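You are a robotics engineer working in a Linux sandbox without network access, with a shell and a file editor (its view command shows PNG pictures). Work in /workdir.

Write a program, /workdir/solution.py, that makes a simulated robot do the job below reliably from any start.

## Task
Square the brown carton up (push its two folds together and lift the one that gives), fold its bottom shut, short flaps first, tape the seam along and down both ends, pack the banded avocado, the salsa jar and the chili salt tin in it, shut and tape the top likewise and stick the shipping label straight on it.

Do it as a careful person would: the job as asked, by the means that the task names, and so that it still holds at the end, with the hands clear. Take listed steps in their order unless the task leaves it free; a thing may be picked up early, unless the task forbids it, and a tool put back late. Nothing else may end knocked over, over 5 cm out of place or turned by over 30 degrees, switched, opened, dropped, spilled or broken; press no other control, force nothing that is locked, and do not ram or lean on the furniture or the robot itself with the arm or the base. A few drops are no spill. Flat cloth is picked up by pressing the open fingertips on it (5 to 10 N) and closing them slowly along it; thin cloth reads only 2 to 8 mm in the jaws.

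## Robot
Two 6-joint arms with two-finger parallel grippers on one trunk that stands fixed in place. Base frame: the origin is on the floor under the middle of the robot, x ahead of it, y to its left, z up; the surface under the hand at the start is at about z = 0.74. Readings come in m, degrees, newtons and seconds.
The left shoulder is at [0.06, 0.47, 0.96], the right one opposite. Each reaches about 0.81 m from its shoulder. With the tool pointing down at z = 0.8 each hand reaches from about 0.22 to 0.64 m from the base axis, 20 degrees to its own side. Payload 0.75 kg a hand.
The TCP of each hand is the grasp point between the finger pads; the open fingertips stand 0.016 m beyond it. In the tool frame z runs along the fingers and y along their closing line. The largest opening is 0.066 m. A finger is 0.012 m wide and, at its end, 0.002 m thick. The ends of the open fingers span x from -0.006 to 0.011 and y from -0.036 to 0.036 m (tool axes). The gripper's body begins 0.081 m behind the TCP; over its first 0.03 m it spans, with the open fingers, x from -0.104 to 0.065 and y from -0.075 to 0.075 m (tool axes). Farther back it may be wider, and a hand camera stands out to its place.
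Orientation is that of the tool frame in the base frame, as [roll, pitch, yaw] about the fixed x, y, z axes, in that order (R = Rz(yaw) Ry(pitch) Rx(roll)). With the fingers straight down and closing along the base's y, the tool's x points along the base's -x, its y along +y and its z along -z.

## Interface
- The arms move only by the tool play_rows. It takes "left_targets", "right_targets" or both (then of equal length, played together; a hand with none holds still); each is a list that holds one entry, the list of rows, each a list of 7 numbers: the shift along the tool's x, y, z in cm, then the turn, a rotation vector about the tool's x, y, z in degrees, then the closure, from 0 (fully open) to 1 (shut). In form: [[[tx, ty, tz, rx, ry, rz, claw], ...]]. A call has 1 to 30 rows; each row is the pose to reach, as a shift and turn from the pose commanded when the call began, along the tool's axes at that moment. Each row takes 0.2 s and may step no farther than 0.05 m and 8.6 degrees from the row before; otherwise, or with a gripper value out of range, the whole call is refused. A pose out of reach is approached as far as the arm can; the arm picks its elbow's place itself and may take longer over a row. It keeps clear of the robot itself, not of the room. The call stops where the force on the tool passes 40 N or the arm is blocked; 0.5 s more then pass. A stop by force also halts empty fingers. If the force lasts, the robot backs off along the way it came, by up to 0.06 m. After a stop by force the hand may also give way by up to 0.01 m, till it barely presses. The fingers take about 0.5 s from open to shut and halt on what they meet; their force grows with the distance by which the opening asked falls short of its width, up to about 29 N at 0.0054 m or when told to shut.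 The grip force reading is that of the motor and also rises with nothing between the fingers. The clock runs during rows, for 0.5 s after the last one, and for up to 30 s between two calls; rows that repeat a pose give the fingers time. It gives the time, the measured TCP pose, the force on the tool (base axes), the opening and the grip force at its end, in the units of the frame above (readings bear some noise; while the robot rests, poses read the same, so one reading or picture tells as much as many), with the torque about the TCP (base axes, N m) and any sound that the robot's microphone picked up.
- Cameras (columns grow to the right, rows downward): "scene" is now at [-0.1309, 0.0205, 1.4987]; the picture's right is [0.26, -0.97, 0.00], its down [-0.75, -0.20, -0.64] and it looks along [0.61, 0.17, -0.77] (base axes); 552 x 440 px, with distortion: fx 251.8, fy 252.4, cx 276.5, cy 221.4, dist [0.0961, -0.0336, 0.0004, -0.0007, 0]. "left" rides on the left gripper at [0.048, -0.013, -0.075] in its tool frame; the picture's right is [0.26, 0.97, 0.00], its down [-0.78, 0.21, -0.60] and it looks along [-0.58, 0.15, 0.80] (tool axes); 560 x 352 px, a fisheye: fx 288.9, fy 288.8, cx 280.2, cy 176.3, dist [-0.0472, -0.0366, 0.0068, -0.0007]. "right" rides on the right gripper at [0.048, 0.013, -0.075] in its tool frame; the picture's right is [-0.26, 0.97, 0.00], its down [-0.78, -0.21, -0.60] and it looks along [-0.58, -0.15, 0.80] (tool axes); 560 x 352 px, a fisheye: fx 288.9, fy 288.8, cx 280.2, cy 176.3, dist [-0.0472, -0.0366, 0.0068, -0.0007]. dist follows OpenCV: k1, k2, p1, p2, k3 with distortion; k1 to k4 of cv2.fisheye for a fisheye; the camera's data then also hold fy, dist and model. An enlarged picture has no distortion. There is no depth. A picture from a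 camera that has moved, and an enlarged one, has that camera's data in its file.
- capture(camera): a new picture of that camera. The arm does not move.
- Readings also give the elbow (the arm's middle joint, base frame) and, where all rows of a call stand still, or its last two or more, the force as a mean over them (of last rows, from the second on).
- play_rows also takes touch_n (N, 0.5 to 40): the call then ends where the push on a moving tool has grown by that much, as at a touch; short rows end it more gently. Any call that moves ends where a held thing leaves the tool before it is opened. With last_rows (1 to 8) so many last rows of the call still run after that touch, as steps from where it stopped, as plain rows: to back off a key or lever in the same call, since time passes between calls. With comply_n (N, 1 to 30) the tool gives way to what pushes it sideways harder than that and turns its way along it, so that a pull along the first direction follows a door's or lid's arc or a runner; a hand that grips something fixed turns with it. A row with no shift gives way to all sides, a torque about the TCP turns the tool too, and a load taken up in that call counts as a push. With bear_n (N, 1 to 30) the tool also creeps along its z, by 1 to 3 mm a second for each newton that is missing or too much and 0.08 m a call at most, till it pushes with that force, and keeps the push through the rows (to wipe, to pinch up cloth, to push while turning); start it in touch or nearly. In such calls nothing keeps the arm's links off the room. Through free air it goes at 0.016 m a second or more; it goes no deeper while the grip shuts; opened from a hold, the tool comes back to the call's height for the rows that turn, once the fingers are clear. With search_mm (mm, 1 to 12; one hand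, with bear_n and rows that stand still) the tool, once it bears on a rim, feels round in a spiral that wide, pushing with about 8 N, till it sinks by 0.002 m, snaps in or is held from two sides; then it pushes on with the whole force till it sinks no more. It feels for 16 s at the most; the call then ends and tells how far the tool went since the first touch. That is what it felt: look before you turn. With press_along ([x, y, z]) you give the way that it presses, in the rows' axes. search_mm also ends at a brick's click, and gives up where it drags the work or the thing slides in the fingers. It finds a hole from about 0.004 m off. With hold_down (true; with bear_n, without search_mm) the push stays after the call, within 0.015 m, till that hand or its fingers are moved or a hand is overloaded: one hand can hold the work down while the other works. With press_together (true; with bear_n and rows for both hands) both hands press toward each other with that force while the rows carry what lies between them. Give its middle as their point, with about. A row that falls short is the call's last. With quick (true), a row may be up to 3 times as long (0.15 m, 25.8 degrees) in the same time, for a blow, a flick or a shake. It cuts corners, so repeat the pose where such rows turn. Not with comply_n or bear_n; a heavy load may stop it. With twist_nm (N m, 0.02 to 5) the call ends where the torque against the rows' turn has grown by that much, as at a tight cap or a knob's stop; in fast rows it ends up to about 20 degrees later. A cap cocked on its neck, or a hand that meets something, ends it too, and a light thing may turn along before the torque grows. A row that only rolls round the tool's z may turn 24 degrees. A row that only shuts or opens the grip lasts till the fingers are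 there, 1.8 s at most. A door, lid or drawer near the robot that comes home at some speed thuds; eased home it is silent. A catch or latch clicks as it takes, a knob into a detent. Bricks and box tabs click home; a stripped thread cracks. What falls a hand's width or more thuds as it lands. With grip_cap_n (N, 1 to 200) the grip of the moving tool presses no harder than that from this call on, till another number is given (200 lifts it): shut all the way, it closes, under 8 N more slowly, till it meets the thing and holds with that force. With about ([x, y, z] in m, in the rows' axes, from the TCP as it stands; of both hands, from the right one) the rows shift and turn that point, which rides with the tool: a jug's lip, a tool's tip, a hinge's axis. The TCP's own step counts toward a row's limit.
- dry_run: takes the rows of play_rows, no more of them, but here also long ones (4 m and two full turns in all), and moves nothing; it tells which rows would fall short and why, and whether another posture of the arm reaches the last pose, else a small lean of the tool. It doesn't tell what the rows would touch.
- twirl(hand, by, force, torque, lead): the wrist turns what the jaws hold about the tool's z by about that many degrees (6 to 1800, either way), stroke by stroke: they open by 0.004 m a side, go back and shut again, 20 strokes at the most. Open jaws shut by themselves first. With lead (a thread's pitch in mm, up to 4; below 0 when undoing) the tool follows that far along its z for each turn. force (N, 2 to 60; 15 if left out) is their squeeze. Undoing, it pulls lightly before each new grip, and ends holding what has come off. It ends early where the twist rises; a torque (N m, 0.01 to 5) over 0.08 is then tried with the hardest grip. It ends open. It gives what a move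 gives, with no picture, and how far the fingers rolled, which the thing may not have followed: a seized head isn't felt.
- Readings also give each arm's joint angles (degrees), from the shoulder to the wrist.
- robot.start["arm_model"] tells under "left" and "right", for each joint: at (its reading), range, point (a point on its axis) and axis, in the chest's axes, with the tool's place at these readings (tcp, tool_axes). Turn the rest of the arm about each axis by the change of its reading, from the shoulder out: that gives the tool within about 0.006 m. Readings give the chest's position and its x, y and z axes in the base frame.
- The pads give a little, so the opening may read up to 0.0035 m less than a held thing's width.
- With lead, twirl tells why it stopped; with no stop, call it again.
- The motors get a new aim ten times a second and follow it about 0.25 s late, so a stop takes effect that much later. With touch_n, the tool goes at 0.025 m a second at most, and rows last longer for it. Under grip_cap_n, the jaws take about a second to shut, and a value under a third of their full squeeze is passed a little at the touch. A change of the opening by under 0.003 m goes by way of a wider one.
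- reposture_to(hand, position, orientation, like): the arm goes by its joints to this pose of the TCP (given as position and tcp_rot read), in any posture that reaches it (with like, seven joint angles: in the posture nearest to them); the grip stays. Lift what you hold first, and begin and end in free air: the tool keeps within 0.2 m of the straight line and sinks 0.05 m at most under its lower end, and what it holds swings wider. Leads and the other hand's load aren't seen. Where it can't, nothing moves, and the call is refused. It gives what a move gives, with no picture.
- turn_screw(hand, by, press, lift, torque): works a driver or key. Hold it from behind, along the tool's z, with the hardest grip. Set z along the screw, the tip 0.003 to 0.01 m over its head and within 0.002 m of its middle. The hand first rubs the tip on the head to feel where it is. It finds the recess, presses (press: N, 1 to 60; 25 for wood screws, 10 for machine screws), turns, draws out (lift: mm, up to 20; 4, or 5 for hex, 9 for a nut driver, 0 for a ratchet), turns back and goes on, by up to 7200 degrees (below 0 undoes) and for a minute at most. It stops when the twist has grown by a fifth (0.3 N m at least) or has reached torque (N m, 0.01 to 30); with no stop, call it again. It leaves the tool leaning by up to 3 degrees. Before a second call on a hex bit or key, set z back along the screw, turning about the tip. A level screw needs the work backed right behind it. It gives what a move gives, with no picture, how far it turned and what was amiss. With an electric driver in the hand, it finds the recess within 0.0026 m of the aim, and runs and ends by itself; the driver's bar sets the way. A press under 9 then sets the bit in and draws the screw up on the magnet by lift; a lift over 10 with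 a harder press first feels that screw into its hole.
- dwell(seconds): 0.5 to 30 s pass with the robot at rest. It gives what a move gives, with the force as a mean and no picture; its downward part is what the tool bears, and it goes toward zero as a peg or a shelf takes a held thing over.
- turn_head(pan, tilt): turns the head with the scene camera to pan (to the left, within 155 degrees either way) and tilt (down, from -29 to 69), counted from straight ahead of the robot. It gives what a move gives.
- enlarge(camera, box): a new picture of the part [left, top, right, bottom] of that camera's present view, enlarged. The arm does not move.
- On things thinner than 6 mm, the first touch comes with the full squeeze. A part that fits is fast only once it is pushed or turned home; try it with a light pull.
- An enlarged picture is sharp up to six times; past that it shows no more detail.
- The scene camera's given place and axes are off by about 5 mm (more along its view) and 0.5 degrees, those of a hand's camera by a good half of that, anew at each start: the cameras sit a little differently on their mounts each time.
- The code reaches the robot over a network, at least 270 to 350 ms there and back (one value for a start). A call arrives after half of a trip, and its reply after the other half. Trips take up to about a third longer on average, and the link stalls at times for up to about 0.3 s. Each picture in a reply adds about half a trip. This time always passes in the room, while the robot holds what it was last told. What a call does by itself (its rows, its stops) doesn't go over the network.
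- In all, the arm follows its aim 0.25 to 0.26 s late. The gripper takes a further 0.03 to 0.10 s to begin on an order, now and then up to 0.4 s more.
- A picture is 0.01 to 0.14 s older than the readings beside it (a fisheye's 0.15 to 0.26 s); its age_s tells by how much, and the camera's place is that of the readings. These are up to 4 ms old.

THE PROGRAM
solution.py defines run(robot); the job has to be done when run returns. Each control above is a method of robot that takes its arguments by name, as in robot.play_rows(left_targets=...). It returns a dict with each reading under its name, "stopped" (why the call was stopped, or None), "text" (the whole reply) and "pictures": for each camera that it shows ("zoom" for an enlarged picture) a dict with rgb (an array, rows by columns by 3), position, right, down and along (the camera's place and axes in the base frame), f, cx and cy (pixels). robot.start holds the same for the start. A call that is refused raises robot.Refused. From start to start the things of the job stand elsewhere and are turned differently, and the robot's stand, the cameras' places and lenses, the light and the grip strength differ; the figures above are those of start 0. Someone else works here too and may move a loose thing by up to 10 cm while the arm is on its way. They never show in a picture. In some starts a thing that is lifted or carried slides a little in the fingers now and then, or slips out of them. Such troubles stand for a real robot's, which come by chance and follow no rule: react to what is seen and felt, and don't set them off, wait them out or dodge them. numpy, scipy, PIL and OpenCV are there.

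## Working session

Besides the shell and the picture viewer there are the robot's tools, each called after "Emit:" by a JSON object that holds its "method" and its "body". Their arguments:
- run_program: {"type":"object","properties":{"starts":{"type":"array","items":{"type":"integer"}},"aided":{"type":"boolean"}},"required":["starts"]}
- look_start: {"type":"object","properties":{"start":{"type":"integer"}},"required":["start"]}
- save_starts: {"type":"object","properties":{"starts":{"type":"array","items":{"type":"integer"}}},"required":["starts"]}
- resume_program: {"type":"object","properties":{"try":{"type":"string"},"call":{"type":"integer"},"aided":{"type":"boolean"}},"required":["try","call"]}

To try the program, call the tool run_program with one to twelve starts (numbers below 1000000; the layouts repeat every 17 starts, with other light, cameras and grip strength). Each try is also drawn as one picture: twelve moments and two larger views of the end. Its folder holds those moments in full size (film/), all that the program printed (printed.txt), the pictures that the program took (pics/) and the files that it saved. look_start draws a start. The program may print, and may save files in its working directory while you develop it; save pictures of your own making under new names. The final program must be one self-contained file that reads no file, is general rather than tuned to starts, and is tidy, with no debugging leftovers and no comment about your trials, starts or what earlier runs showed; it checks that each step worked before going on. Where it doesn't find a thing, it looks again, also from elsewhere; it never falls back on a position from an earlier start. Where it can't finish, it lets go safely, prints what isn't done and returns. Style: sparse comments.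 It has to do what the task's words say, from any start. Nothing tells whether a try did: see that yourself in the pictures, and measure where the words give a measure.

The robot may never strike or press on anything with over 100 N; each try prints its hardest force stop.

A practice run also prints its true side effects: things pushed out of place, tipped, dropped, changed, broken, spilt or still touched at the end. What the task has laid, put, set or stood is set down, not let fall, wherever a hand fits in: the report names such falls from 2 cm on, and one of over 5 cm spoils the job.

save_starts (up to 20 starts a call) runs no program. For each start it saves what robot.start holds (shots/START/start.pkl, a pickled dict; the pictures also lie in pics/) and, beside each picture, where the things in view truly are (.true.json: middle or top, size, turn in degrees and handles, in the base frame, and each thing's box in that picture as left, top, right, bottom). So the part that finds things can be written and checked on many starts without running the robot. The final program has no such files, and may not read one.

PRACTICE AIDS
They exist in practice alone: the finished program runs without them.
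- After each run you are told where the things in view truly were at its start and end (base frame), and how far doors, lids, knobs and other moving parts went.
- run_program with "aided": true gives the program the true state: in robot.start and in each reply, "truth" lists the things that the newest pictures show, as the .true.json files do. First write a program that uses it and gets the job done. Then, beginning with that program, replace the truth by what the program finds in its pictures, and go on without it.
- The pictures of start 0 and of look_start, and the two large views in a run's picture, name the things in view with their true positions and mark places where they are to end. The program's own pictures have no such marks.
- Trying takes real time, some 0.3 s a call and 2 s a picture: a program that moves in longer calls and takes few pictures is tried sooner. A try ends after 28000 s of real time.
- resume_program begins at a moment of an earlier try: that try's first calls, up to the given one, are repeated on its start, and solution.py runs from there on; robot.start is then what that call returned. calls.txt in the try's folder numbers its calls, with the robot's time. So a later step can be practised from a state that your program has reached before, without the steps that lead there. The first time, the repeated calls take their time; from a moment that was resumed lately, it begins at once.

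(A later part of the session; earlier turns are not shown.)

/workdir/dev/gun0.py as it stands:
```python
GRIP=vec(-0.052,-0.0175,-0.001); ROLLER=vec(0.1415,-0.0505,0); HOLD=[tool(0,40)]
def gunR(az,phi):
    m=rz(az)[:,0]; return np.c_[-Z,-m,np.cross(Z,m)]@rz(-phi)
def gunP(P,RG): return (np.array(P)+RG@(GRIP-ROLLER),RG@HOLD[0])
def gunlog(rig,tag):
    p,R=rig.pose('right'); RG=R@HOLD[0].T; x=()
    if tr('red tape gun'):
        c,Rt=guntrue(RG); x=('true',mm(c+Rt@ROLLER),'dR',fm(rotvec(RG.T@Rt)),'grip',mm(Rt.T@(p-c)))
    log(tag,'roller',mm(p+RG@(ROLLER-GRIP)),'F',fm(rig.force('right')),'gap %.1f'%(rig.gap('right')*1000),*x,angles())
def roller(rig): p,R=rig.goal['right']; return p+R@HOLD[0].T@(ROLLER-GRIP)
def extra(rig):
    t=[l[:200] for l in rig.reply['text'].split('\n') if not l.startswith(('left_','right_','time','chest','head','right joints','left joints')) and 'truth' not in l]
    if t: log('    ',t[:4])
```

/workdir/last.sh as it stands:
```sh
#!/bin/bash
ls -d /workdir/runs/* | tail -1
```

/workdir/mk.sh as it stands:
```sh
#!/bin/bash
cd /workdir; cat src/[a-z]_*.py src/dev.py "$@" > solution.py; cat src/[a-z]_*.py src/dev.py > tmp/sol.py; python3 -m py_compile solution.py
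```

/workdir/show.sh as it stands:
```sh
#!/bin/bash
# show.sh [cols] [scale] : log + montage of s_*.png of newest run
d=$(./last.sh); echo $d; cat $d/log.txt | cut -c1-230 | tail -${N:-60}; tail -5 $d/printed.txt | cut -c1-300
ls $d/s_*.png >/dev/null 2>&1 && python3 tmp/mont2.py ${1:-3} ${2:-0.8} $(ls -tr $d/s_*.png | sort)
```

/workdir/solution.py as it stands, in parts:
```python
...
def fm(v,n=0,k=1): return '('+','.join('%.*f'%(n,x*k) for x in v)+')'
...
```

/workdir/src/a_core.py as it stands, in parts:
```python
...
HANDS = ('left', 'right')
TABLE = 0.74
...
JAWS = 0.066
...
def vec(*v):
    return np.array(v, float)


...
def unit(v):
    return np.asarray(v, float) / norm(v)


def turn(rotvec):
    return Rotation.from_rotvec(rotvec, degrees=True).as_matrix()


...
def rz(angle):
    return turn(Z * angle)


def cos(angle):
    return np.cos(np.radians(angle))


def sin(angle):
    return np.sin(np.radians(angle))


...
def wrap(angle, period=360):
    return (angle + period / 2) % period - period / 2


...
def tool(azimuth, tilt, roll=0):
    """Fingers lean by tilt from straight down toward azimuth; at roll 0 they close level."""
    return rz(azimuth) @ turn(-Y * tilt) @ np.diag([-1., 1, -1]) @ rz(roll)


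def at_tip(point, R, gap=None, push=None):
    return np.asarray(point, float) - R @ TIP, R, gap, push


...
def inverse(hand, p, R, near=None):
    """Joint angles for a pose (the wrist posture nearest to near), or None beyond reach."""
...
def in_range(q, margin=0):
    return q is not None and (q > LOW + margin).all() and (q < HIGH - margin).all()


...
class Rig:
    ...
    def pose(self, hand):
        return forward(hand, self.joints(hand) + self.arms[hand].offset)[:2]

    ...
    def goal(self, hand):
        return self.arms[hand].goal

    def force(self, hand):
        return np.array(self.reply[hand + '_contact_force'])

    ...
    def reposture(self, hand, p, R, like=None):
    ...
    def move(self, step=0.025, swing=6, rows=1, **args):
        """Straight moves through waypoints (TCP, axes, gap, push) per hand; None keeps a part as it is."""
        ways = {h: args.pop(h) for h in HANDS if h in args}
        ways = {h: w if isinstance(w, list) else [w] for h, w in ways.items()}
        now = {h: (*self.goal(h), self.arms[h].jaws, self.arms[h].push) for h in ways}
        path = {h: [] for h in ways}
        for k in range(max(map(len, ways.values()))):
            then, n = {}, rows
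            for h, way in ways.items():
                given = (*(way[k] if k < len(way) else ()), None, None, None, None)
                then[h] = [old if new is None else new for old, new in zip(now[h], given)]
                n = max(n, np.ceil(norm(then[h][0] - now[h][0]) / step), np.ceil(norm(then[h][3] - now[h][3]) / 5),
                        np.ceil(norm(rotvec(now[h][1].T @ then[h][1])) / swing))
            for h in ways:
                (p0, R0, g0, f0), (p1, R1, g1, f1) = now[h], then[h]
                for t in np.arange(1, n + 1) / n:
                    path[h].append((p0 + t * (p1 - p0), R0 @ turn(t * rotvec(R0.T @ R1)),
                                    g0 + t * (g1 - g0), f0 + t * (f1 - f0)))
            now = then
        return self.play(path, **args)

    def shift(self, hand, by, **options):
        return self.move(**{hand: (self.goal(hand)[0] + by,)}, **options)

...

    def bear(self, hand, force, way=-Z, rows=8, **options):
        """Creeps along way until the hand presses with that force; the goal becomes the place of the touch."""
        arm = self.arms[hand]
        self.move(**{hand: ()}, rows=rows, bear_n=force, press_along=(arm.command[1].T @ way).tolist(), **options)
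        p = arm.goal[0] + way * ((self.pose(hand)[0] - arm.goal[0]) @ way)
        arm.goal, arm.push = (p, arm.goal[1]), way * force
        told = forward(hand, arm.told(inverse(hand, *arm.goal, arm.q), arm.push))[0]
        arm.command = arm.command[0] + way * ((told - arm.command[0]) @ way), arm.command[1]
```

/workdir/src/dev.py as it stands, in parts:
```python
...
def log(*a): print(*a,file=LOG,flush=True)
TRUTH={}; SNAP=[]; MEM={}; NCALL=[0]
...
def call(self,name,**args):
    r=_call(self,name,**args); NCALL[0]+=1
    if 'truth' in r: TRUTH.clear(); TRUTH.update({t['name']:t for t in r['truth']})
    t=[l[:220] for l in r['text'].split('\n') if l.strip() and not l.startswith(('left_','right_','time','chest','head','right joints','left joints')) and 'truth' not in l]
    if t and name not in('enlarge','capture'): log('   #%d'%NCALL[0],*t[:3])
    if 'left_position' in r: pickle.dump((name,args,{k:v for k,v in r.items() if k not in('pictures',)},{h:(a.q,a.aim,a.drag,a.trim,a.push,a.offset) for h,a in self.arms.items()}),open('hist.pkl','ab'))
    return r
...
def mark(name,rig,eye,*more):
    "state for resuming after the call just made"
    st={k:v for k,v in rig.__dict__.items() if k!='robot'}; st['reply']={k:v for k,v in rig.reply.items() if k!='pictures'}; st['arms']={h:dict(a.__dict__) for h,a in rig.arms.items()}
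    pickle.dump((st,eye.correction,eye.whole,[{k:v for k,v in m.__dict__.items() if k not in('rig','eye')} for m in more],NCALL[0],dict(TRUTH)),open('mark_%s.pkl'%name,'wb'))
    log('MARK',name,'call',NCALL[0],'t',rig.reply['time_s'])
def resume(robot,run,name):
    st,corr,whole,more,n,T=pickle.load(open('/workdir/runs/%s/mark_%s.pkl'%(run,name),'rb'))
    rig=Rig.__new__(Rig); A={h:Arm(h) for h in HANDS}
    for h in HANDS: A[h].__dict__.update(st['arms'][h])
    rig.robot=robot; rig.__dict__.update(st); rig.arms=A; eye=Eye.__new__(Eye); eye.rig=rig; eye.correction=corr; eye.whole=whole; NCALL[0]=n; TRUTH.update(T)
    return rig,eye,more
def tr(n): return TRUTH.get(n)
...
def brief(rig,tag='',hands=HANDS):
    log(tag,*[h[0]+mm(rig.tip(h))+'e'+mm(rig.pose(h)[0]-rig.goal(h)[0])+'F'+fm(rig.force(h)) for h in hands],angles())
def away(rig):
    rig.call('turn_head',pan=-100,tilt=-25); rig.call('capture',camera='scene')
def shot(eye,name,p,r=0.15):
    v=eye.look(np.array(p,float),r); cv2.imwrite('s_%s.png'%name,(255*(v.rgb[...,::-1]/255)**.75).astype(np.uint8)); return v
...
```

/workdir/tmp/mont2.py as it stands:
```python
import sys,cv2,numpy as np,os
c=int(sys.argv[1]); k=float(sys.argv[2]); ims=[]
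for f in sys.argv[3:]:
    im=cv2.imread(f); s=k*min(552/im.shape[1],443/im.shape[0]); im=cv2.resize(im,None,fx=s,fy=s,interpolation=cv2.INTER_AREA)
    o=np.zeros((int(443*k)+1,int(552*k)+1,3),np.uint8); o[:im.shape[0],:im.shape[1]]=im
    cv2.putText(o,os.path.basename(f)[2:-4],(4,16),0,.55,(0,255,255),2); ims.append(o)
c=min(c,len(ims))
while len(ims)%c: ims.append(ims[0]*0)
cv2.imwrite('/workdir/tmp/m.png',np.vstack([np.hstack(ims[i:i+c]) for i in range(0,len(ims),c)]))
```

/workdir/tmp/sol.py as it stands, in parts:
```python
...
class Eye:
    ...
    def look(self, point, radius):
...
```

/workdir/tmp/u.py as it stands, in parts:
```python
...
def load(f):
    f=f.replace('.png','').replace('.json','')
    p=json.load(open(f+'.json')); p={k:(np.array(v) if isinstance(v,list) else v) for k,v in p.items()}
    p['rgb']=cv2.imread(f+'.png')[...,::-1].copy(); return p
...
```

View /workdir/tmp/lay.png

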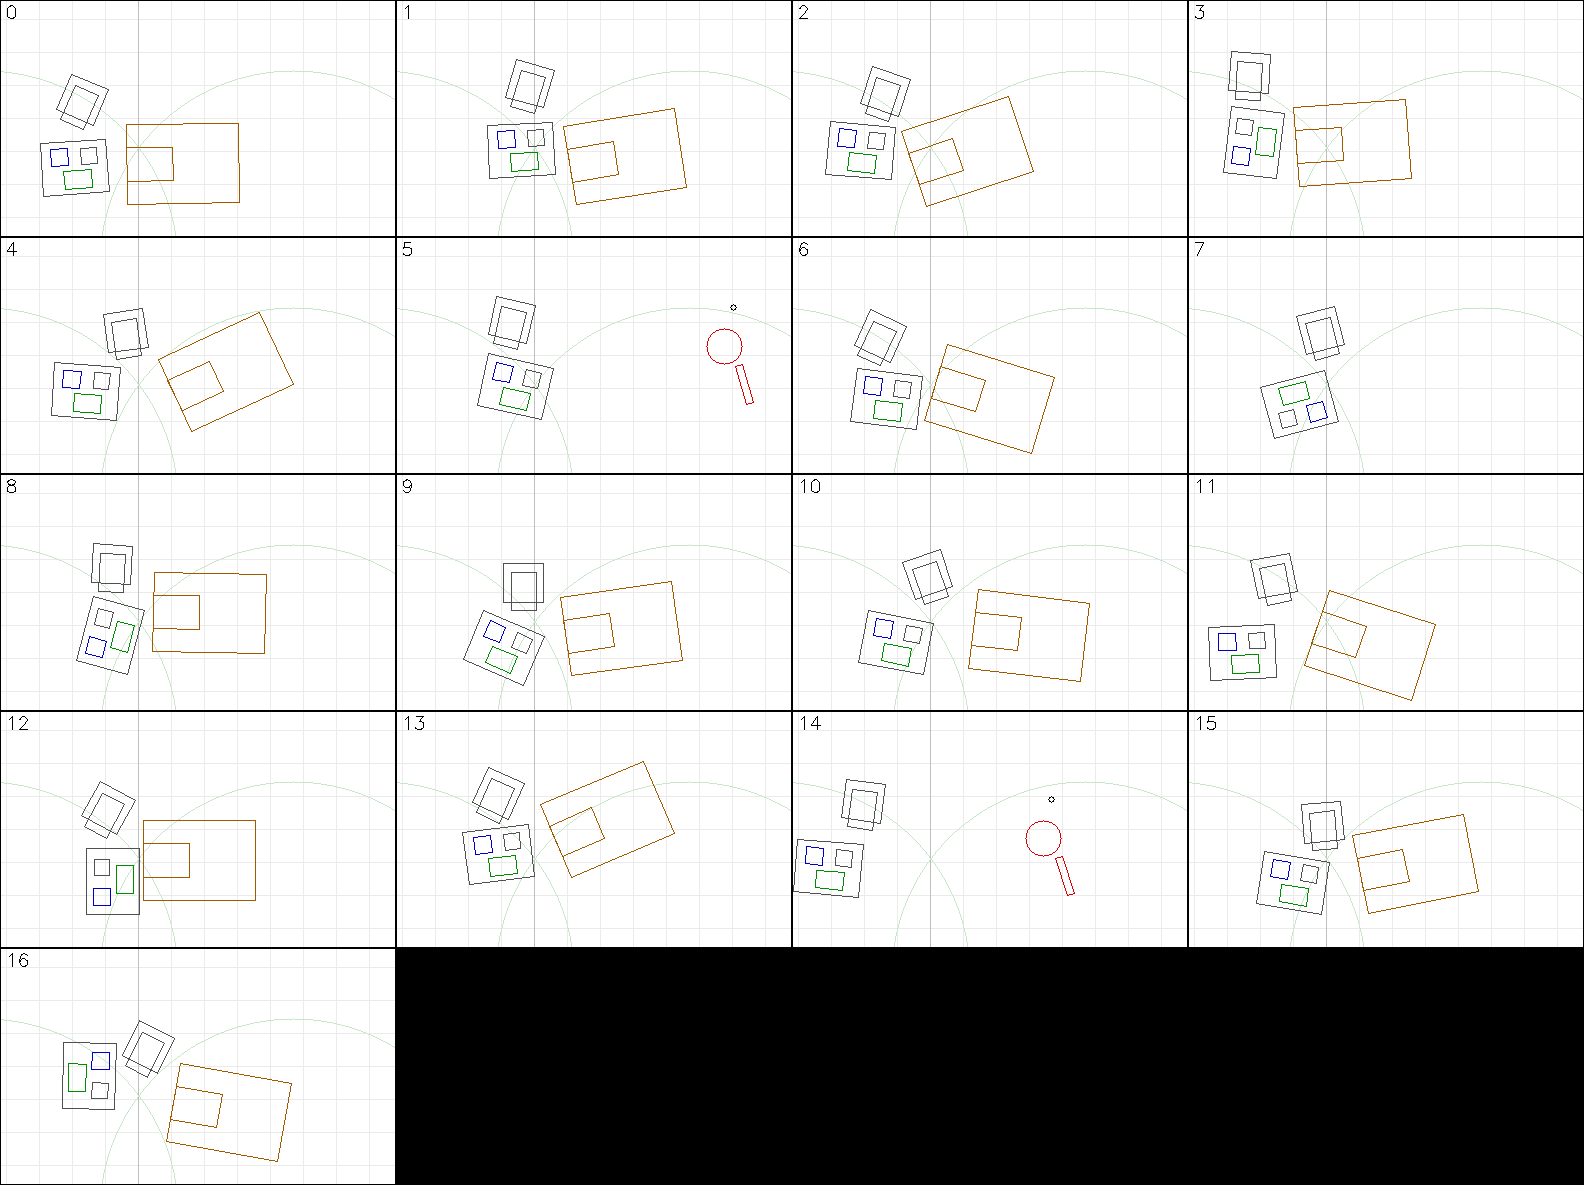

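```bash
cd /workdir; cat runs/029_start*/log.txt | cut -c1-260 | tail -32; grep -n "bear" runs/029_start*/calls.txt | cut -c1-400 | head -4; cat > tmp/tt.py <<'E'
import pickle
for s in range(9):
    S,T,V,w,c=pickle.load(open(f'runs/030_start{s}/D.pkl','rb'))
    print(s,*[(n[:12],T[n]['centre'][:2],T[n]['yaw']) for n in('brown carton','red tape gun','goods tray','label feeder') if n in T])
E
python3 tmp/tt.py; tail -30 runs/029_start*/solution.py
```

```text
[array([ 0.3,  0.2, -0.4, -0.8,  1.8, -0.5]), array([ 1.3,  0.3,  0.2, -3.7,  1. , -1.5])] [ 0.1065  0.2567  0.296  -0.0037 -0.0017 -0.0009]
MARK cal call 41 t 55.2
re l(369,-94,861)e(-1,-2,1)F(-5,9,2) r(530,-436,860)e(-0,1,0)F(-14,2,0) C(421,-201,742) y-65 t0 w=2
hi l(373,-98,783)e(1,-2,3)F(-4,6,3) r(529,-435,780)e(-1,-0,0)F(3,-2,3) C(421,-201,742) y-65 t0 w=2
lo l(372,-98,755)e(-0,-1,3)F(-5,8,4) r(532,-435,755)e(1,0,2)F(-6,-0,3) C(421,-201,742) y-65 t0 w=2
set l(373,-94,748)e(1,3,-4)F(6,-7,-6) r(530,-435,753)e(0,0,-1)F(-0,0,3) C(421,-201,742) y-65 t0 w=2
down l(377,-102,744)e(4,-5,0)F(-10,16,22) r(528,-435,742)e(-2,-0,-0)F(-8,1,9) C(421,-201,742) y-65 t0 w=2
in l(377,-103,744)e(4,-6,0)F(-10,16,21) r(523,-430,742)e(2,-15,0)F(14,-4,-2) C(421,-201,742) y-65 t0 w=2
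push l(377,-103,743)e(4,-5,-0)F(-12,21,23) r(518,-417,743)e(-3,-3,1)F(3,-17,9) C(418,-196,742) y-65 t0 w=2
  STOP 53 stopped in row 3 (right hand): the arm was blocked (hand on something outside); the comman
push l(377,-102,744)e(4,-5,0)F(-3,7,8) r(518,-419,743)e(0,0,0)F(3,-1,2) C(418,-196,742) y-65 t0 w=2
push l(377,-102,744)e(4,-5,-0)F(-4,8,6) r(522,-414,749)e(0,4,6)F(-2,-18,4) C(419,-195,742) y-64 t0 w=4
lift l(377,-102,744)e(4,-5,1)F(1,-1,1) r(524,-412,761)e(2,5,13)F(10,-2,-6) C(419,-196,742) y-64 t0 w=2
lift l(377,-102,744)e(4,-5,0)F(1,-2,0) r(521,-413,766)e(-1,5,11)F(14,-2,-5) C(419,-196,742) y-64 t0 w=2
lift l(377,-102,744)e(4,-5,0)F(1,-2,1) r(521,-413,773)e(-1,4,11)F(13,-1,-7) C(419,-196,742) y-64 t0 w=2
15 l(377,-102,744)e(4,-5,0)F(1,-1,-0) r(521,-427,788)e(1,-14,10)F(15,-2,-5) C(419,-196,742) y-64 t0 w=2
30 l(377,-102,744)e(4,-5,0)F(1,-1,0) r(514,-419,817)e(-0,-18,5)F(12,-3,-5) C(419,-196,742) y-64 t0 w=2
45 l(377,-102,744)e(4,-5,0)F(2,-1,0) r(503,-402,841)e(-2,-22,0)F(14,-2,-3) C(419,-196,742) y-64 t0 w=2
60 l(377,-102,744)e(4,-5,0)F(1,-1,0) r(494,-384,859)e(1,-30,-4)F(14,-1,-3) C(419,-196,742) y-64 t0 w=2
72 l(377,-102,744)e(4,-5,0)F(-0,-1,-0) r(484,-367,866)e(3,-37,-8)F(13,-0,-3) C(419,-196,742) y-64 t0 w=2
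82 l(377,-102,744)e(4,-5,0)F(0,-0,1) r(477,-354,870)e(6,-46,-10)F(13,-0,-4) C(419,-196,742) y-64 t0 w=2
MARK w82 call 65 t 95.3
0 ('brown carton', [0.363, -0.065], -89.0) ('red tape gun', [0.467, -0.441], -10.0) ('goods tray', [0.352, 0.193], -86.0)
1 ('brown carton', [0.374, -0.206], -81.0) ('red tape gun', [0.432, -0.532], 11.0)
2 ('brown carton', [0.379, -0.045], -72.0) ('red tape gun', [0.472, -0.421], 12.0) ('goods tray', [0.403, 0.212], -95.0)
3 ('brown carton', [0.421, -0.008], -86.0) ('red tape gun', [0.491, -0.37], 11.0) ('goods tray', [0.427, 0.22], -7.0)
4 ('brown carton', [0.421, -0.201], -65.0) ('red tape gun', [0.436, -0.556], 8.0) ('goods tray', [0.392, 0.16], -94.0)
5 ('brown carton', [0.493, -0.204], -104.0) ('red tape gun', [0.497, -0.593], 16.0)
6 ('brown carton', [0.39, -0.112], -107.0) ('red tape gun', [0.447, -0.459], 16.0)
7 ('brown carton', [0.488, -0.177], -89.0) ('red tape gun', [0.427, -0.574], 16.0)
8 ('brown carton', [0.441, -0.145], -91.0) ('red tape gun', [0.465, -0.489], 8.0)
    eye=Eye(rig); calibrate(rig,eye); log([a.offset.round(1) for a in rig.arms.values()],eye.correction); eye.look(vec(.42,-.12,.76),.5); mark('cal',rig,eye); return rig,eye
def guntrue(R0):
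    t=tr('red tape gun'); c=vec(*t['centre']); h=vec(*t['handles'][0])-c
    def f(v):
        R=turn(v)@R0
        return np.r_[(R@vec(-0.093,-0.0175,0)-h)*1000,np.degrees(np.arccos(R[2,2]))-t['tilt'],v*.05]
    return c,turn(least_squares(f,np.zeros(3)).x)@R0
def run(robot):
    rig,eye=begin(robot)
    C=tr('brown carton'); c=vec(*C['centre'][:2],TABLE); yaw=C['yaw']; u=rz(yaw)[:,0]
    RL,RR=tool(yaw,38,-90),tool(yaw+180,35,90); a,b=c-0.1*u,c+0.24*u
    rig.reposture('left',*at_tip(a-.02*u+Z*.12,RL)[:2]); rig.reposture('right',*at_tip(b+.02*u+Z*.12,RR)[:2]); brief(rig,'re')
    rig.move(left=at_tip(a-.015*u+Z*.04,RL,.0035),right=at_tip(b+.018*u+Z*.04,RR,.011)); brief(rig,'hi')
    rig.move(left=at_tip(a-.015*u+Z*.012,RL),right=at_tip(b+.018*u+Z*.014,RR),step=.01); brief(rig,'lo')
    rig.settle(*HANDS); brief(rig,'set')
    rig.bear('right',3); rig.bear('left',20,hold_down=True); brief(rig,'down')
    P=rig.goal('right')[0]
    rig.move(right=(P-u*.022,None,None,-Z*3),step=.005); brief(rig,'in')
    rig.move(right=(None,None,None,-Z*2-u*18),rows=5); brief(rig,'push')
    for k in range(2):
        p=rig.pose('right')[0]; P=P+u*((p-P)@u); rig.move(right=(P,None,None,-Z*2-u*22),rows=3); brief(rig,'push')
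    rig.move(right=(P,None,None,-u*22),rows=2)
    for h in (.006,.012,.02):
        rig.move(right=(P+Z*h,None,None,-u*22+Z*3),step=.003); brief(rig,'lift')
    H=P-u*.14
    for w in (15,30,45,60,72,82):
        r=u*cos(w)+Z*sin(w); t=-u*sin(w)+Z*cos(w)
        rig.move(right=(H+r*.14,None,None,-r*15+t*4),step=.008); brief(rig,w)
    shot(eye,'a',c+Z*.08,.25); mark('w82',rig,eye); pickle.dump((H,u),open('H.pkl','wb'))
    away(rig)
```

```bash
cd /workdir; python3 - <<'E'
s=open('src/a_core.py').read()
i=s.index("    def bear(")
s=s[:i]+'''    def lag(self, hand):
        return self.goal(hand)[0] - self.pose(hand)[0]

    def feel(self, hand, way, force, most, step=0.005, lag=0.003):
        """Steps along way until the hand lags behind, then rests there with that force."""
        free = self.lag(hand) @ way
        for _ in range(int(most / step)):
            if not self.shift(hand, way * step, step=0.003) or self.lag(hand) @ way > free + lag:
                p = self.goal(hand)[0] - way * (self.lag(hand) @ way)
                self.move(**{hand: (p, None, None, way * force)})
                return True
        return False
'''
open('src/a_core.py','w').write(s)
E
cat > dev/t.py <<'E'
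HEEL=vec(0.0091,0,0.0163)
def run(robot):
    rig,eye,_=resume(robot,'030_start0','cal')
    C=tr('brown carton'); c=vec(*C['centre'][:2],TABLE); yaw=C['yaw']; u=rz(yaw)[:,0]
    RL,RR=tool(yaw,21),tool(yaw+180,35,90); a,b=c-0.1*u,c+0.24*u
    eye.look(c,.35)
    rig.reposture('left',*at_tip(a-.02*u+Z*.12,RL)[:2]); rig.reposture('right',*at_tip(b+.015*u+Z*.12,RR)[:2])
    rig.move(left=at_tip(a-.017*u+Z*.04,RL),right=at_tip(b+.015*u+Z*.05,RR,.011))
    rig.move(left=at_tip(a-.017*u+Z*.014,RL),right=at_tip(b+.015*u+Z*.016,RR),step=.01); brief(rig,'lo')
    log(rig.feel('right',-Z,2,.03),rig.feel('left',-Z,2,.03)); brief(rig,'down')
    rig.shift('left',u*.012,step=.004); rig.move(left=(rig.pose('left')[0],None,None,-Z*20)); brief(rig,'anchor')
    log(rig.feel('right',-u,4,.08,step=.012,lag=.02)); 
    P=rig.goal('right')[0]; brief(rig,'in')
    rig.move(right=(None,None,None,-Z*2-u*14)); brief(rig,'push')
    shot(eye,'0l',a,.06); shot(eye,'0r',b,.06); eye.look(c,.35)
    p=rig.pose('right')[0]; P=P+u*((p-P)@u)
    for h in (.0,.005,.010,.02):
        rig.move(right=(P+Z*h,None,None,-u*14+Z*1),step=.003); brief(rig,'lift')
    if tr('brown carton left wall')['now']<4 and 0: return
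    H=P-u*.14; p,R=rig.goal('left'); L=p+R@HEEL
    for w in (15,30,45,60,72,82):
        r=u*cos(w)+Z*sin(w); d=unit(u*.2+r*.14); F=np.interp(w,(15,45,90),(13,11,7))
        s=u*np.interp(w,(30,72),(0,.06)); R=tool(yaw,max(21,w-38))
        rig.move(right=(H+r*.14+s,None,None,-d*F-r*2),left=(L+s-R@HEEL,R,None,-Z*20 if w<40 else -Z*5+u*7),step=.008); brief(rig,w)
    shot(eye,'a',c+Z*.08,.25); MEM.update(H=H+s,u=u,c=c); pickle.dump(MEM,open('H.pkl','wb')); mark('w82',rig,eye)
    away(rig)
E
./mk.sh dev/t.py
```

```text
(no output)
```

Emit:
{"method": "resume_program", "body": {"try": "030_start0", "call": 44, "aided": true}}

```text
start 0: the program ran to its end; ended at 114 s after 35 calls; force stops 1, the hardest at 41 N; side effects: gk carton right is still touched; gk carton back is still touched; gk carton left is still touched; picture: runs/031_start0/film.png
truly, at the start (base frame, m): brown carton middle [0.363, -0.065, 0.742], turned -89.0 degrees; banded avocado middle [0.316, 0.183, 0.772], turned -86.0 degrees; brown carton inside top [0.318, -0.066, 0.813], turned -89.0 degrees; salsa jar middle [0.383, 0.24, 0.778], turned -86.0 degrees; chili salt tin middle [0.388, 0.15, 0.761], turned -86.0 degrees; shipping label middle [0.534, 0.18, 0.815], turned -113.0 degrees; brown carton left wall middle [0.362, -0.035, 0.748], turned to 2.0 degrees (shut 90.0, open 0.0); brown carton left bottom flap middle [0.279, -0.037, 0.748], turned to 0.0 degrees (shut 90.0, open 0.0); brown carton front bottom flap middle [0.276, -0.067, 0.742], turned to 0.0 degrees (shut 90.0, open 0.0); brown carton left top flap middle [0.444, -0.033, 0.748], turned to 0.0 degrees (shut 90.0, open 0.0); brown carton front top flap middle [0.449, -0.063, 0.742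], turned to 0.0 degrees (shut 90.0, open 0.0); brown carton back wall middle [0.366, -0.205, 0.751], turned to 178.0 degrees (shut 90.0, open 0.0); brown carton back bottom flap middle [0.279, -0.207, 0.751], turned to 0.0 degrees (shut 90.0, open 0.0); brown carton back top flap middle [0.452, -0.203, 0.751], turned to 0.0 degrees (shut 90.0, open 0.0); goods tray middle [0.352, 0.193, 0.746], turned -86.0 degrees; label feeder middle [0.558, 0.17, 0.777], turned -113.0 degrees
truly, at the end (base frame, m): brown carton middle [0.359, -0.124, 0.746], turned -89.0 degrees; banded avocado middle [0.316, 0.183, 0.772], turned -86.0 degrees; brown carton inside top [0.314, -0.128, 0.818], turned -89.0 degrees; salsa jar middle [0.383, 0.24, 0.778], turned -86.0 degrees; chili salt tin middle [0.388, 0.15, 0.761], turned -86.0 degrees; shipping label middle [0.534, 0.18, 0.815], turned -113.0 degrees; brown carton left wall middle [0.357, -0.023, 0.823], turned to 92.0 degrees (shut 90.0, open 0.0); brown carton right wall middle [0.36, -0.226, 0.814], turned to 92.0 degrees (shut 90.0, open 0.0); brown carton left bottom flap middle [0.275, -0.024, 0.823], turned to 0.0 degrees (shut 90.0, open 0.0); brown carton back wall middle [0.359, -0.126, 0.89], turned to 88.0 degrees (shut 90.0, open 0.0); brown carton left top flap middle [0.44, -0.022, 0.823], turned to 0.0 degrees (shut 90.0, open 0.0); brown carton right top flap middle [0.442, -0.226, 0.813], turned to 0.0 degrees (shut 90.0, open 0.0); brown carton right bottom flap middle [0.277, -0.227, 0.813], turned to 0.0 degrees (shut 90.0, open 0.0); brown carton back top flap middle [0.445, -0.125, 0.89], turned to 0.0 degrees (shut 90.0, open 0.0); brown carton back bottom flap middle [0.272, -0.127, 0.89], turned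 to 0.0 degrees (shut 90.0, open 0.0); brown carton front bottom flap middle [0.272, -0.125, 0.746], turned to 0.0 degrees (shut 90.0, open 0.0)
truly, parts that move: brown carton left wall turns from 90 (shut) to 0 (open) degrees: 2 at the start, 2 to 92 on the way, 92 at the end; brown carton left bottom flap turns from 90 (shut) to 0 (open) degrees: 0 at the start, 0 to 0 on the way, 0 at the end; brown carton front bottom flap turns from 90 (shut) to 0 (open) degrees: 0 at the start, 0 to 0 on the way, 0 at the end; brown carton left top flap turns from 90 (shut) to 0 (open) degrees: 0 at the start, 0 to 0 on the way, 0 at the end; brown carton front top flap turns from 90 (shut) to 0 (open) degrees: 0 at the start, 0 to 0.5 on the way, 0.5 at the end; brown carton back wall turns from 90 (shut) to 0 (open) degrees: 178 at the start, 88 to 178 on the way, 88 at the end; brown carton back bottom flap turns from 90 (shut) to 0 (open) degrees: 0 at the start, 0 to 0 on the way, 0 at the end; brown carton back top flap turns from 90 (shut) to 0 (open) degrees: 0 at the start, 0 to 0 on the way, 0 at the end
```

```bash
cd /workdir; ./show.sh 3 0.8
```

```text
/workdir/runs/031_start0
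lo l(361,53,752)e(0,1,-2)F(1,-0,3) r(368,-320,757)e(0,0,1)F(-7,-1,8) C(363,-65,742) y-89 t0 w=2
True True
down l(360,53,744)e(-1,1,-0)F(1,-0,10) r(366,-319,750)e(-2,1,1)F(5,0,-3) C(363,-65,742) y-89 t0 w=2
anchor l(367,46,744)e(1,1,-0)F(2,-3,25) r(365,-319,751)e(-2,1,1)F(4,1,-2) C(363,-65,742) y-89 t0 w=2
True
in l(367,47,744)e(1,2,-0)F(2,-1,26) r(369,-293,752)e(2,-1,2)F(8,-2,-5) C(364,-58,746) y-90 t2 w=2
push l(367,47,744)e(1,2,-0)F(2,-1,27) r(370,-292,754)e(3,0,4)F(-6,-15,8) C(364,-58,746) y-90 t1 w=2
lift l(367,47,744)e(1,2,-0)F(0,-1,27) r(370,-292,754)e(3,1,4)F(-2,-15,-2) C(365,-58,746) y-90 t1 w=2
lift l(367,47,744)e(1,2,-0)F(0,0,28) r(369,-292,758)e(2,0,3)F(8,-11,-7) C(364,-58,747) y-90 t1 w=2
lift l(367,47,744)e(1,2,-0)F(1,-1,28) r(368,-292,762)e(1,1,2)F(6,-11,-8) C(364,-58,747) y-90 t1 w=4
lift l(367,47,744)e(1,2,-0)F(1,-0,26) r(368,-291,772)e(1,1,2)F(8,-12,-7) C(364,-58,748) y-90 t1 w=7
15 l(367,47,744)e(1,2,-0)F(1,-0,27) r(368,-287,786)e(1,0,0)F(-0,-13,-6) C(364,-58,746) y-90 t2 w=16
30 l(367,47,744)e(1,2,-0)F(1,-1,25) r(369,-273,822)e(3,0,2)F(-1,-13,-2) C(364,-58,745) y-90 t2 w=33
   #73 stops so far: 1, the hardest at 41 N stopped in row 3 (left hand): the force on the tool passed its limit at 41 N (the readings are from after the stop); the commanded pose is now the measured one
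45 l(369,46,744)e(0,0,0)F(5,-4,3) r(369,-271,834)e(0,0,0)F(1,-2,4) C(366,-60,747) y-91 t1 w=35
   #74 stops so far: 1, the hardest at 41 N
60 l(366,3,746)e(-1,1,1)F(-5,14,2) r(368,-258,877)e(1,7,6)F(-0,-5,2) C(364,-103,744) y-90 t1 w=67
   #75 stops so far: 1, the hardest at 41 N
72 l(363,-16,746)e(-4,-1,1)F(2,3,2) r(365,-246,887)e(-2,9,4)F(-0,-3,1) C(361,-122,745) y-90 t2 w=80
   #76 stops so far: 1, the hardest at 41 N
82 l(361,-19,749)e(-7,-5,3)F(1,1,2) r(364,-222,890)e(-2,10,2)F(-3,-4,6) C(359,-124,747) y-90 t3 w=92
MARK w82 call 77 t 110.2
   #78 stops so far: 1, the hardest at 41 N
```

View /workdir/tmp/m.png

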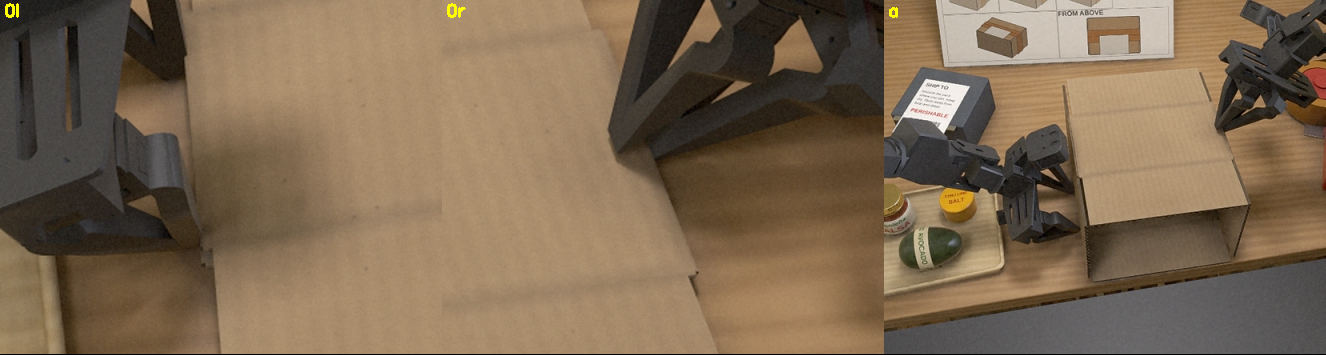

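```bash
cd /workdir; sed -i "s/if 'truth' not in l\]/XX/; s/and 'truth' not in l\]/and 'truth' not in l and not l.startswith('stops so far')]/" src/dev.py; cat > dev/t.py <<'E'
def run(robot):
    rig,eye,_=resume(robot,'031_start0','w82'); M=pickle.load(open('/workdir/runs/031_start0/H.pkl','rb')); u,c=M['u'],M['c']
    eye.look(c,.35); brief(rig,'go')
    P=rig.pose('right')[0]; H=P-Z*.14
    rig.move(right=(P,None,None,-Z*14-u*5),rows=3); brief(rig,'press')
    rig.shift('left',-u*.01+Z*.005); brief(rig,'off')
    rig.shift('left',[-u*.03+Z*.12][0]); rig.shift('left',-u*.15+Z*.08); brief(rig,'off')
    for w in (100,110,120,130):
        r=u*cos(w)+Z*sin(w); t=-u*sin(w)+Z*cos(w)
        rig.move(right=(H+r*.14,None,None,-r*np.interp(w,(90,130),(14,8))+t*5),step=.008); brief(rig,w)
    shot(eye,'a',c+Z*.08,.25)
    for w in (120,110,100,90,80):
        r=u*cos(w)+Z*sin(w); t=-u*sin(w)+Z*cos(w)
        rig.move(right=(H+r*.142,None,None,-r*1),step=.008); brief(rig,w)
    rig.shift('right',u*.03+Z*.05); brief(rig,'free')
    rig.call('dwell',seconds=10); shot(eye,'b',c+Z*.08,.25); brief(rig,'10s')
    mark('sq',rig,eye)
    away(rig)
E
./mk.sh dev/t.py
```

```text
(no output)
```

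Emit:
{"method": "resume_program", "body": {"try": "031_start0", "call": 77, "aided": true}}

```text
start 0: the program ran to its end; ended at 151 s after 20 calls; force stops 1, the hardest at 41 N; side effects: none; picture: runs/032_start0/film.png
truly, at the start (base frame, m): brown carton middle [0.363, -0.065, 0.742], turned -89.0 degrees; banded avocado middle [0.316, 0.183, 0.772], turned -86.0 degrees; brown carton inside top [0.318, -0.066, 0.813], turned -89.0 degrees; salsa jar middle [0.383, 0.24, 0.778], turned -86.0 degrees; chili salt tin middle [0.388, 0.15, 0.761], turned -86.0 degrees; shipping label middle [0.534, 0.18, 0.815], turned -113.0 degrees; brown carton left wall middle [0.362, -0.035, 0.748], turned to 2.0 degrees (shut 90.0, open 0.0); brown carton left bottom flap middle [0.279, -0.037, 0.748], turned to 0.0 degrees (shut 90.0, open 0.0); brown carton front bottom flap middle [0.276, -0.067, 0.742], turned to 0.0 degrees (shut 90.0, open 0.0); brown carton left top flap middle [0.444, -0.033, 0.748], turned to 0.0 degrees (shut 90.0, open 0.0); brown carton front top flap middle [0.449, -0.063, 0.742], turned to 0.0 degrees (shut 90.0, open 0.0); brown carton back wall middle [0.366, -0.205, 0.751], turned to 178.0 degrees (shut 90.0, open 0.0); brown carton back bottom flap middle [0.279, -0.207, 0.751], turned to 0.0 degrees (shut 90.0, open 0.0); brown carton back top flap middle [0.452, -0.203, 0.751], turned to 0.0 degrees (shut 90.0, open 0.0); goods tray middle [0.352, 0.193, 0.746], turned -86.0 degrees; label feeder middle [0.558, 0.17, 0.777], turned -113.0 degrees
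truly, at the end (base frame, m): brown carton middle [0.36, -0.125, 0.742], turned -89.0 degrees; banded avocado middle [0.316, 0.183, 0.772], turned -86.0 degrees; salsa jar middle [0.383, 0.24, 0.778], turned -86.0 degrees; chili salt tin middle [0.388, 0.15, 0.761], turned -86.0 degrees; shipping label middle [0.534, 0.18, 0.815], turned -113.0 degrees; brown carton right wall middle [0.362, -0.235, 0.813], turned to 82.9 degrees (shut 90.0, open 0.0); brown carton back wall middle [0.36, -0.142, 0.884], turned to 97.1 degrees (shut 90.0, open 0.0); brown carton right top flap middle [0.444, -0.233, 0.813], turned to 0.0 degrees (shut 90.0, open 0.0); brown carton right bottom flap middle [0.279, -0.237, 0.813], turned to 0.0 degrees (shut 90.0, open 0.0); brown carton back top flap middle [0.446, -0.14, 0.884], turned to 0.0 degrees (shut 90.0, open 0.0); brown carton back bottom flap middle [0.274, -0.144, 0.884], turned to 0.0 degrees (shut 90.0, open 0.0); goods tray middle [0.352, 0.193, 0.746], turned -86.0 degrees; brown carton left wall middle [0.358, -0.032, 0.813], turned to 82.9 degrees (shut 90.0, open 0.0); brown carton left bottom flap middle [0.275, -0.033, 0.813], turned to 0.0 degrees (shut 90.0, open 0.0); brown carton front top flap middle [0.446, -0.123, 0.742], turned to 0.5 degrees (shut 90.0, open 0.0); brown carton left top flap middle [0.44, -0.03, 0.813], turned to 0.0 degrees (shut 90.0, open 0.0)
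truly, parts that move: brown carton left wall turns from 90 (shut) to 0 (open) degrees: 2 at the start, 2 to 135 on the way, 82.9 at the end; brown carton left bottom flap turns from 90 (shut) to 0 (open) degrees: 0 at the start, 0 to 0 on the way, 0 at the end; brown carton front bottom flap turns from 90 (shut) to 0 (open) degrees: 0 at the start, 0 to 0.1 on the way, 0.1 at the end; brown carton left top flap turns from 90 (shut) to 0 (open) degrees: 0 at the start, 0 to 0 on the way, 0 at the end; brown carton front top flap turns from 90 (shut) to 0 (open) degrees: 0 at the start, 0 to 0.5 on the way, 0.5 at the end; brown carton back wall turns from 90 (shut) to 0 (open) degrees: 178 at the start, 45 to 178 on the way, 97.1 at the end; brown carton back bottom flap turns from 90 (shut) to 0 (open) degrees: 0 at the start, 0 to 0 on the way, 0 at the end; brown carton back top flap turns from 90 (shut) to 0 (open) degrees: 0 at the start, 0 to 0 on the way, 0 at the end
```

```bash
cd /workdir; ./show.sh 3 0.8
```

```text
/workdir/runs/032_start0
go l(361,-19,749)e(-7,-5,3)F(1,1,2) r(364,-222,890)e(-2,10,2)F(-3,-4,6) C(359,-124,747) y-89 t3 w=92
press l(360,-19,748)e(-7,-5,2)F(1,1,2) r(364,-218,890)e(-0,5,-0)F(1,-0,16) C(359,-124,747) y-89 t3 w=94
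off l(355,-15,755)e(-12,-11,4)F(6,-7,-7) r(364,-217,890)e(-0,5,-0)F(1,-1,16) C(358,-124,742) y-89 t0 w=91
off l(352,169,955)e(-12,-7,3)F(7,-5,-2) r(363,-217,890)e(-0,5,-0)F(2,-1,16) C(358,-124,742) y-89 t0 w=91
100 l(351,169,955)e(-13,-6,3)F(7,-4,-2) r(361,-191,888)e(-2,7,-0)F(-3,-2,10) C(358,-124,742) y-89 t0 w=102
110 l(351,169,955)e(-13,-6,3)F(6,-5,-2) r(360,-168,881)e(-2,7,-1)F(-4,-2,9) C(358,-124,742) y-89 t0 w=112
120 l(351,169,955)e(-13,-6,3)F(4,-3,-2) r(360,-147,870)e(-2,6,-1)F(-3,0,9) C(358,-124,742) y-89 t0 w=121
130 l(351,170,955)e(-13,-6,3)F(4,-3,-2) r(360,-133,851)e(-2,-1,-6)F(-6,-6,6) C(358,-137,742) y-90 t0 w=135
120 l(350,170,955)e(-13,-6,3)F(4,-2,-2) r(362,-149,873)e(-0,2,-0)F(7,6,-4) C(360,-125,742) y-89 t0 w=121
110 l(350,170,955)e(-14,-6,3)F(4,-3,-1) r(363,-172,883)e(-0,2,-1)F(7,5,-4) C(360,-125,742) y-89 t0 w=110
100 l(350,170,955)e(-14,-6,3)F(3,-1,-2) r(362,-195,889)e(-1,3,-1)F(8,5,-4) C(360,-125,742) y-89 t0 w=101
90 l(350,170,955)e(-14,-6,4)F(4,-2,-2) r(363,-219,892)e(-1,3,0)F(8,4,-4) C(360,-125,742) y-89 t0 w=90
80 l(350,170,955)e(-14,-5,4)F(3,-2,-2) r(363,-244,891)e(-1,3,1)F(8,4,-2) C(360,-125,742) y-89 t0 w=83
free l(350,170,955)e(-14,-5,4)F(2,-2,-2) r(364,-273,941)e(-0,4,1)F(0,0,-7) C(360,-125,742) y-89 t0 w=83
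10s l(350,170,955)e(-14,-5,4)F(2,-1,-2) r(366,-273,943)e(1,4,3)F(4,1,-3) C(360,-125,742) y-89 t0 w=83
MARK sq call 95 t 146.9
```

```bash
cd /workdir
python3 - <<'E'
s=open('src/a_core.py').read()
s=s.replace('''per hand; None keeps a part as it is."""''','''per hand; None keeps the first three."""''')
s=s.replace('''                then[h] = [old if new is None else new for old, new in zip(now[h], given)]
''','''                then[h] = [old if new is None else new for old, new in zip((*now[h][:3], np.zeros(3)), given)]
''')
s=s.replace('''    def shift(self, hand, by, **options):
        return self.move(**{hand: (self.goal(hand)[0] + by,)}, **options)''','''    def shift(self, hand, by, push=None, **options):
        return self.move(**{hand: (self.goal(hand)[0] + by, None, None, push)}, **options)''')
open('src/a_core.py','w').write(s)
E
./mk.sh dev/gun0.py; cat > tmp/k.py <<'E'
import os; os.environ['OFFLINE']='1'
exec(open('solution.py').read())
def show(tag,h,p,R):
    a=inverse(h,p,R)
    if a is None: print(tag,'unreachable'); return
    b=inverse(h,p,R,vec(*a[:3],wrap(a[3]+180),-a[4],wrap(a[5]+180))); print(tag,fm(a),in_range(a),fm(b[3:]),in_range(b))
for top in (0.915,0.848):
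  for az,(cx,cy) in((90,(.38,-.13)),(60,(.38,-.13)),(120,(.38,-.13)),(180,(.38,-.15))):
    m=rz(az)[:,0]; c=vec(cx,cy,top); print('top',top,'az',az)
    for s,z,al in((-.116,-.05,20),(-.116,0,20),(0,.012,0),(.1,.012,-30),(.116,-.05,-55),(.116,-.05,-20)):
        show('  %5.2f %d'%(s,al),'right',*gunP(c+m*s+Z*z,gunR(az,al)))
E
python3 tmp/k.py
```

```text
top 0.915 az 90
  -0.12 20 (26,-30,138,-23,21,-126) True (157,-21,54) True
  -0.12 20 (26,-32,130,-16,31,-135) True (164,-31,45) True
   0.00 0 (61,-2,94,-47,67,-107) True (133,-67,73) True
   0.10 -30 unreachable
   0.12 -55 unreachable
   0.12 -20 (73,51,24,-54,98,-128) True (126,-98,52) True
top 0.915 az 60
  -0.12 20 (73,-27,136,-55,76,-51) True (125,-76,129) True
  -0.12 20 (73,-29,128,-53,82,-60) True (127,-82,120) True
   0.00 0 (66,13,76,-50,96,-87) True (130,-96,93) True
   0.10 -30 unreachable
   0.12 -55 unreachable
   0.12 -20 unreachable
top 0.915 az 120
  -0.12 20 (7,-4,115,55,37,130) True (-125,-37,-50) True
  -0.12 20 (7,-6,108,47,43,142) True (-133,-43,-38) True
   0.00 0 (49,-9,102,-22,41,-150) True (158,-41,30) True
   0.10 -30 (81,23,66,-55,78,-137) True (125,-78,43) True
   0.12 -55 (89,54,39,-68,92,-148) True (112,-92,32) True
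   0.12 -20 (78,17,82,-53,64,-124) True (127,-64,56) True
top 0.915 az 180
  -0.12 20 unreachable
  -0.12 20 unreachable
   0.00 0 (25,6,85,47,70,107) True (-133,-70,-73) True
   0.10 -30 (62,-32,127,8,30,133) True (-172,-30,-47) True
   0.12 -55 (104,-24,151,-97,44,-120) True (83,-44,60) True
   0.12 -20 (53,-27,131,35,29,110) True (-145,-29,-70) True
top 0.848 az 90
  -0.12 20 (26,-22,147,-71,9,-78) True (109,-9,102) True
  -0.12 20 (26,-28,141,-28,17,-121) True (152,-17,59) True
   0.00 0 (61,0,105,-52,59,-97) True (128,-59,83) True
   0.10 -30 unreachable
   0.12 -55 unreachable
   0.12 -20 (73,47,44,-53,88,-115) True (127,-88,65) True
top 0.848 az 60
  -0.12 20 (73,-19,145,-60,67,-37) True (120,-67,143) True
  -0.12 20 (73,-25,138,-56,74,-48) True (124,-74,132) True
   0.00 0 (66,14,87,-50,88,-78) True (130,-88,102) True
   0.10 -30 unreachable
   0.12 -55 unreachable
   0.12 -20 unreachable
top 0.848 az 120
  -0.12 20 (7,2,122,73,31,109) True (-107,-31,-71) True
  -0.12 20 (7,-3,117,59,35,126) True (-121,-35,-54) True
   0.00 0 (49,-7,113,-31,29,-140) True (149,-29,40) True
   0.10 -30 (81,24,77,-58,71,-127) True (122,-71,53) True
   0.12 -55 (89,57,46,-68,89,-139) True (112,-89,41) True
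   0.12 -20 (78,21,90,-59,57,-113) True (121,-57,67) True
top 0.848 az 180
  -0.12 20 unreachable
  -0.12 20 unreachable
   0.00 0 (25,8,95,51,62,96) True (-129,-62,-84) True
   0.10 -30 (62,-29,138,15,16,126) True (-165,-16,-54) True
   0.12 -55 (104,-8,157,-116,50,-92) True (64,-50,88) True
   0.12 -20 (53,-21,141,62,19,81) True (-118,-19,-99) True
```

```bash
cd /workdir; cat > dev/box0.py <<'E'
def boxtrue(rig,eye,p):
    eye.look(vec(*p),.3)
    W=[tr('brown carton %s wall'%n) for n in('left','right','back')]
    log('  truth',*[(n[13:],t['centre'],t.get('pivot'),t.get('axis'),t.get('now')) for n,t in TRUTH.items() if n.startswith('brown carton') and 'pivot' in t and ('bottom' in n)])
def carry(rig,frames,B0,squeeze=6,**kw):
    c0,R0=B0; way={}
    for h,s in zip(HANDS,(1,-1)):
        p,R=rig.goal(h); way[h]=[(c+Rb@R0.T@(p-c0),Rb@R0.T@R,None,Rb[:,0]*s*squeeze) for c,Rb in frames]
    return rig.move(**way,**kw)
E
cat > dev/t.py <<'E'
def run(robot):
    rig,eye,_=resume(robot,'032_start0','sq'); eye.look(vec(.36,-.12,.8),.3)
    C=tr('brown carton'); yaw=C['yaw']; u,v=rz(yaw)[:,0],rz(yaw)[:,1]; R0=rz(yaw)
    c=(vec(*tr('brown carton left wall')['centre'])+tr('brown carton right wall')['centre'])/2; log(c)
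    half=turn(u*45); G={}
    for h,s in zip(HANDS,(1,-1)):
        R=half@tool(yaw+(0 if s>0 else 180),50); G[h]=(c-s*u*.107+Z*.018+u*.002,R)
        p=at_tip(G[h][0]-s*u*.03+Z*.06,R)[0]; log(h,inverse(h,p,R)); rig.reposture(h,p,R)
    rig.move(**{h:at_tip(G[h][0]-s*u*.02,G[h][1],JAWS) for h,s in zip(HANDS,(1,-1))}); brief(rig,'near')
    rig.move(**{h:at_tip(G[h][0],G[h][1],JAWS) for h,s in zip(HANDS,(1,-1))},step=.005); brief(rig,'touch')
    carry(rig,[(c,R0)],(c,R0),rows=3); brief(rig,'squeeze')
    c1=vec(.38,-.13,.90); carry(rig,[(c1,R0)],(c,R0),step=.015); brief(rig,'lift'); shot(eye,'a',c1,.25)
    Rs=[turn(-u*a)@R0 for a in(15,30,45,60,75,90)]; log(Rs[-1])
    carry(rig,[(c1,R) for R in Rs],(c1,R0)); brief(rig,'rolled'); shot(eye,'b',c1,.25)
    R2=rz(20)@Rs[-1]; c2=vec(.38,-.13,.875)
    carry(rig,[(c2,R2)],(c1,Rs[-1])); brief(rig,'yawed')
    c3=c2-Z*.017; carry(rig,[(c3,R2)],(c2,R2),step=.004); brief(rig,'down'); u=R2[:,0]
    rig.move(**{h:() for h in HANDS},rows=3); brief(rig,'eased')
    rig.move(**{h:(rig.goal(h)[0]-s*u*.04,) for h,s in zip(HANDS,(1,-1))}); brief(rig,'free')
    shot(eye,'c',c1,.25); boxtrue(rig,eye,c3); mark('up',rig,eye)
    away(rig)
E
./mk.sh dev/box0.py dev/t.py
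```

```text
(no output)
```

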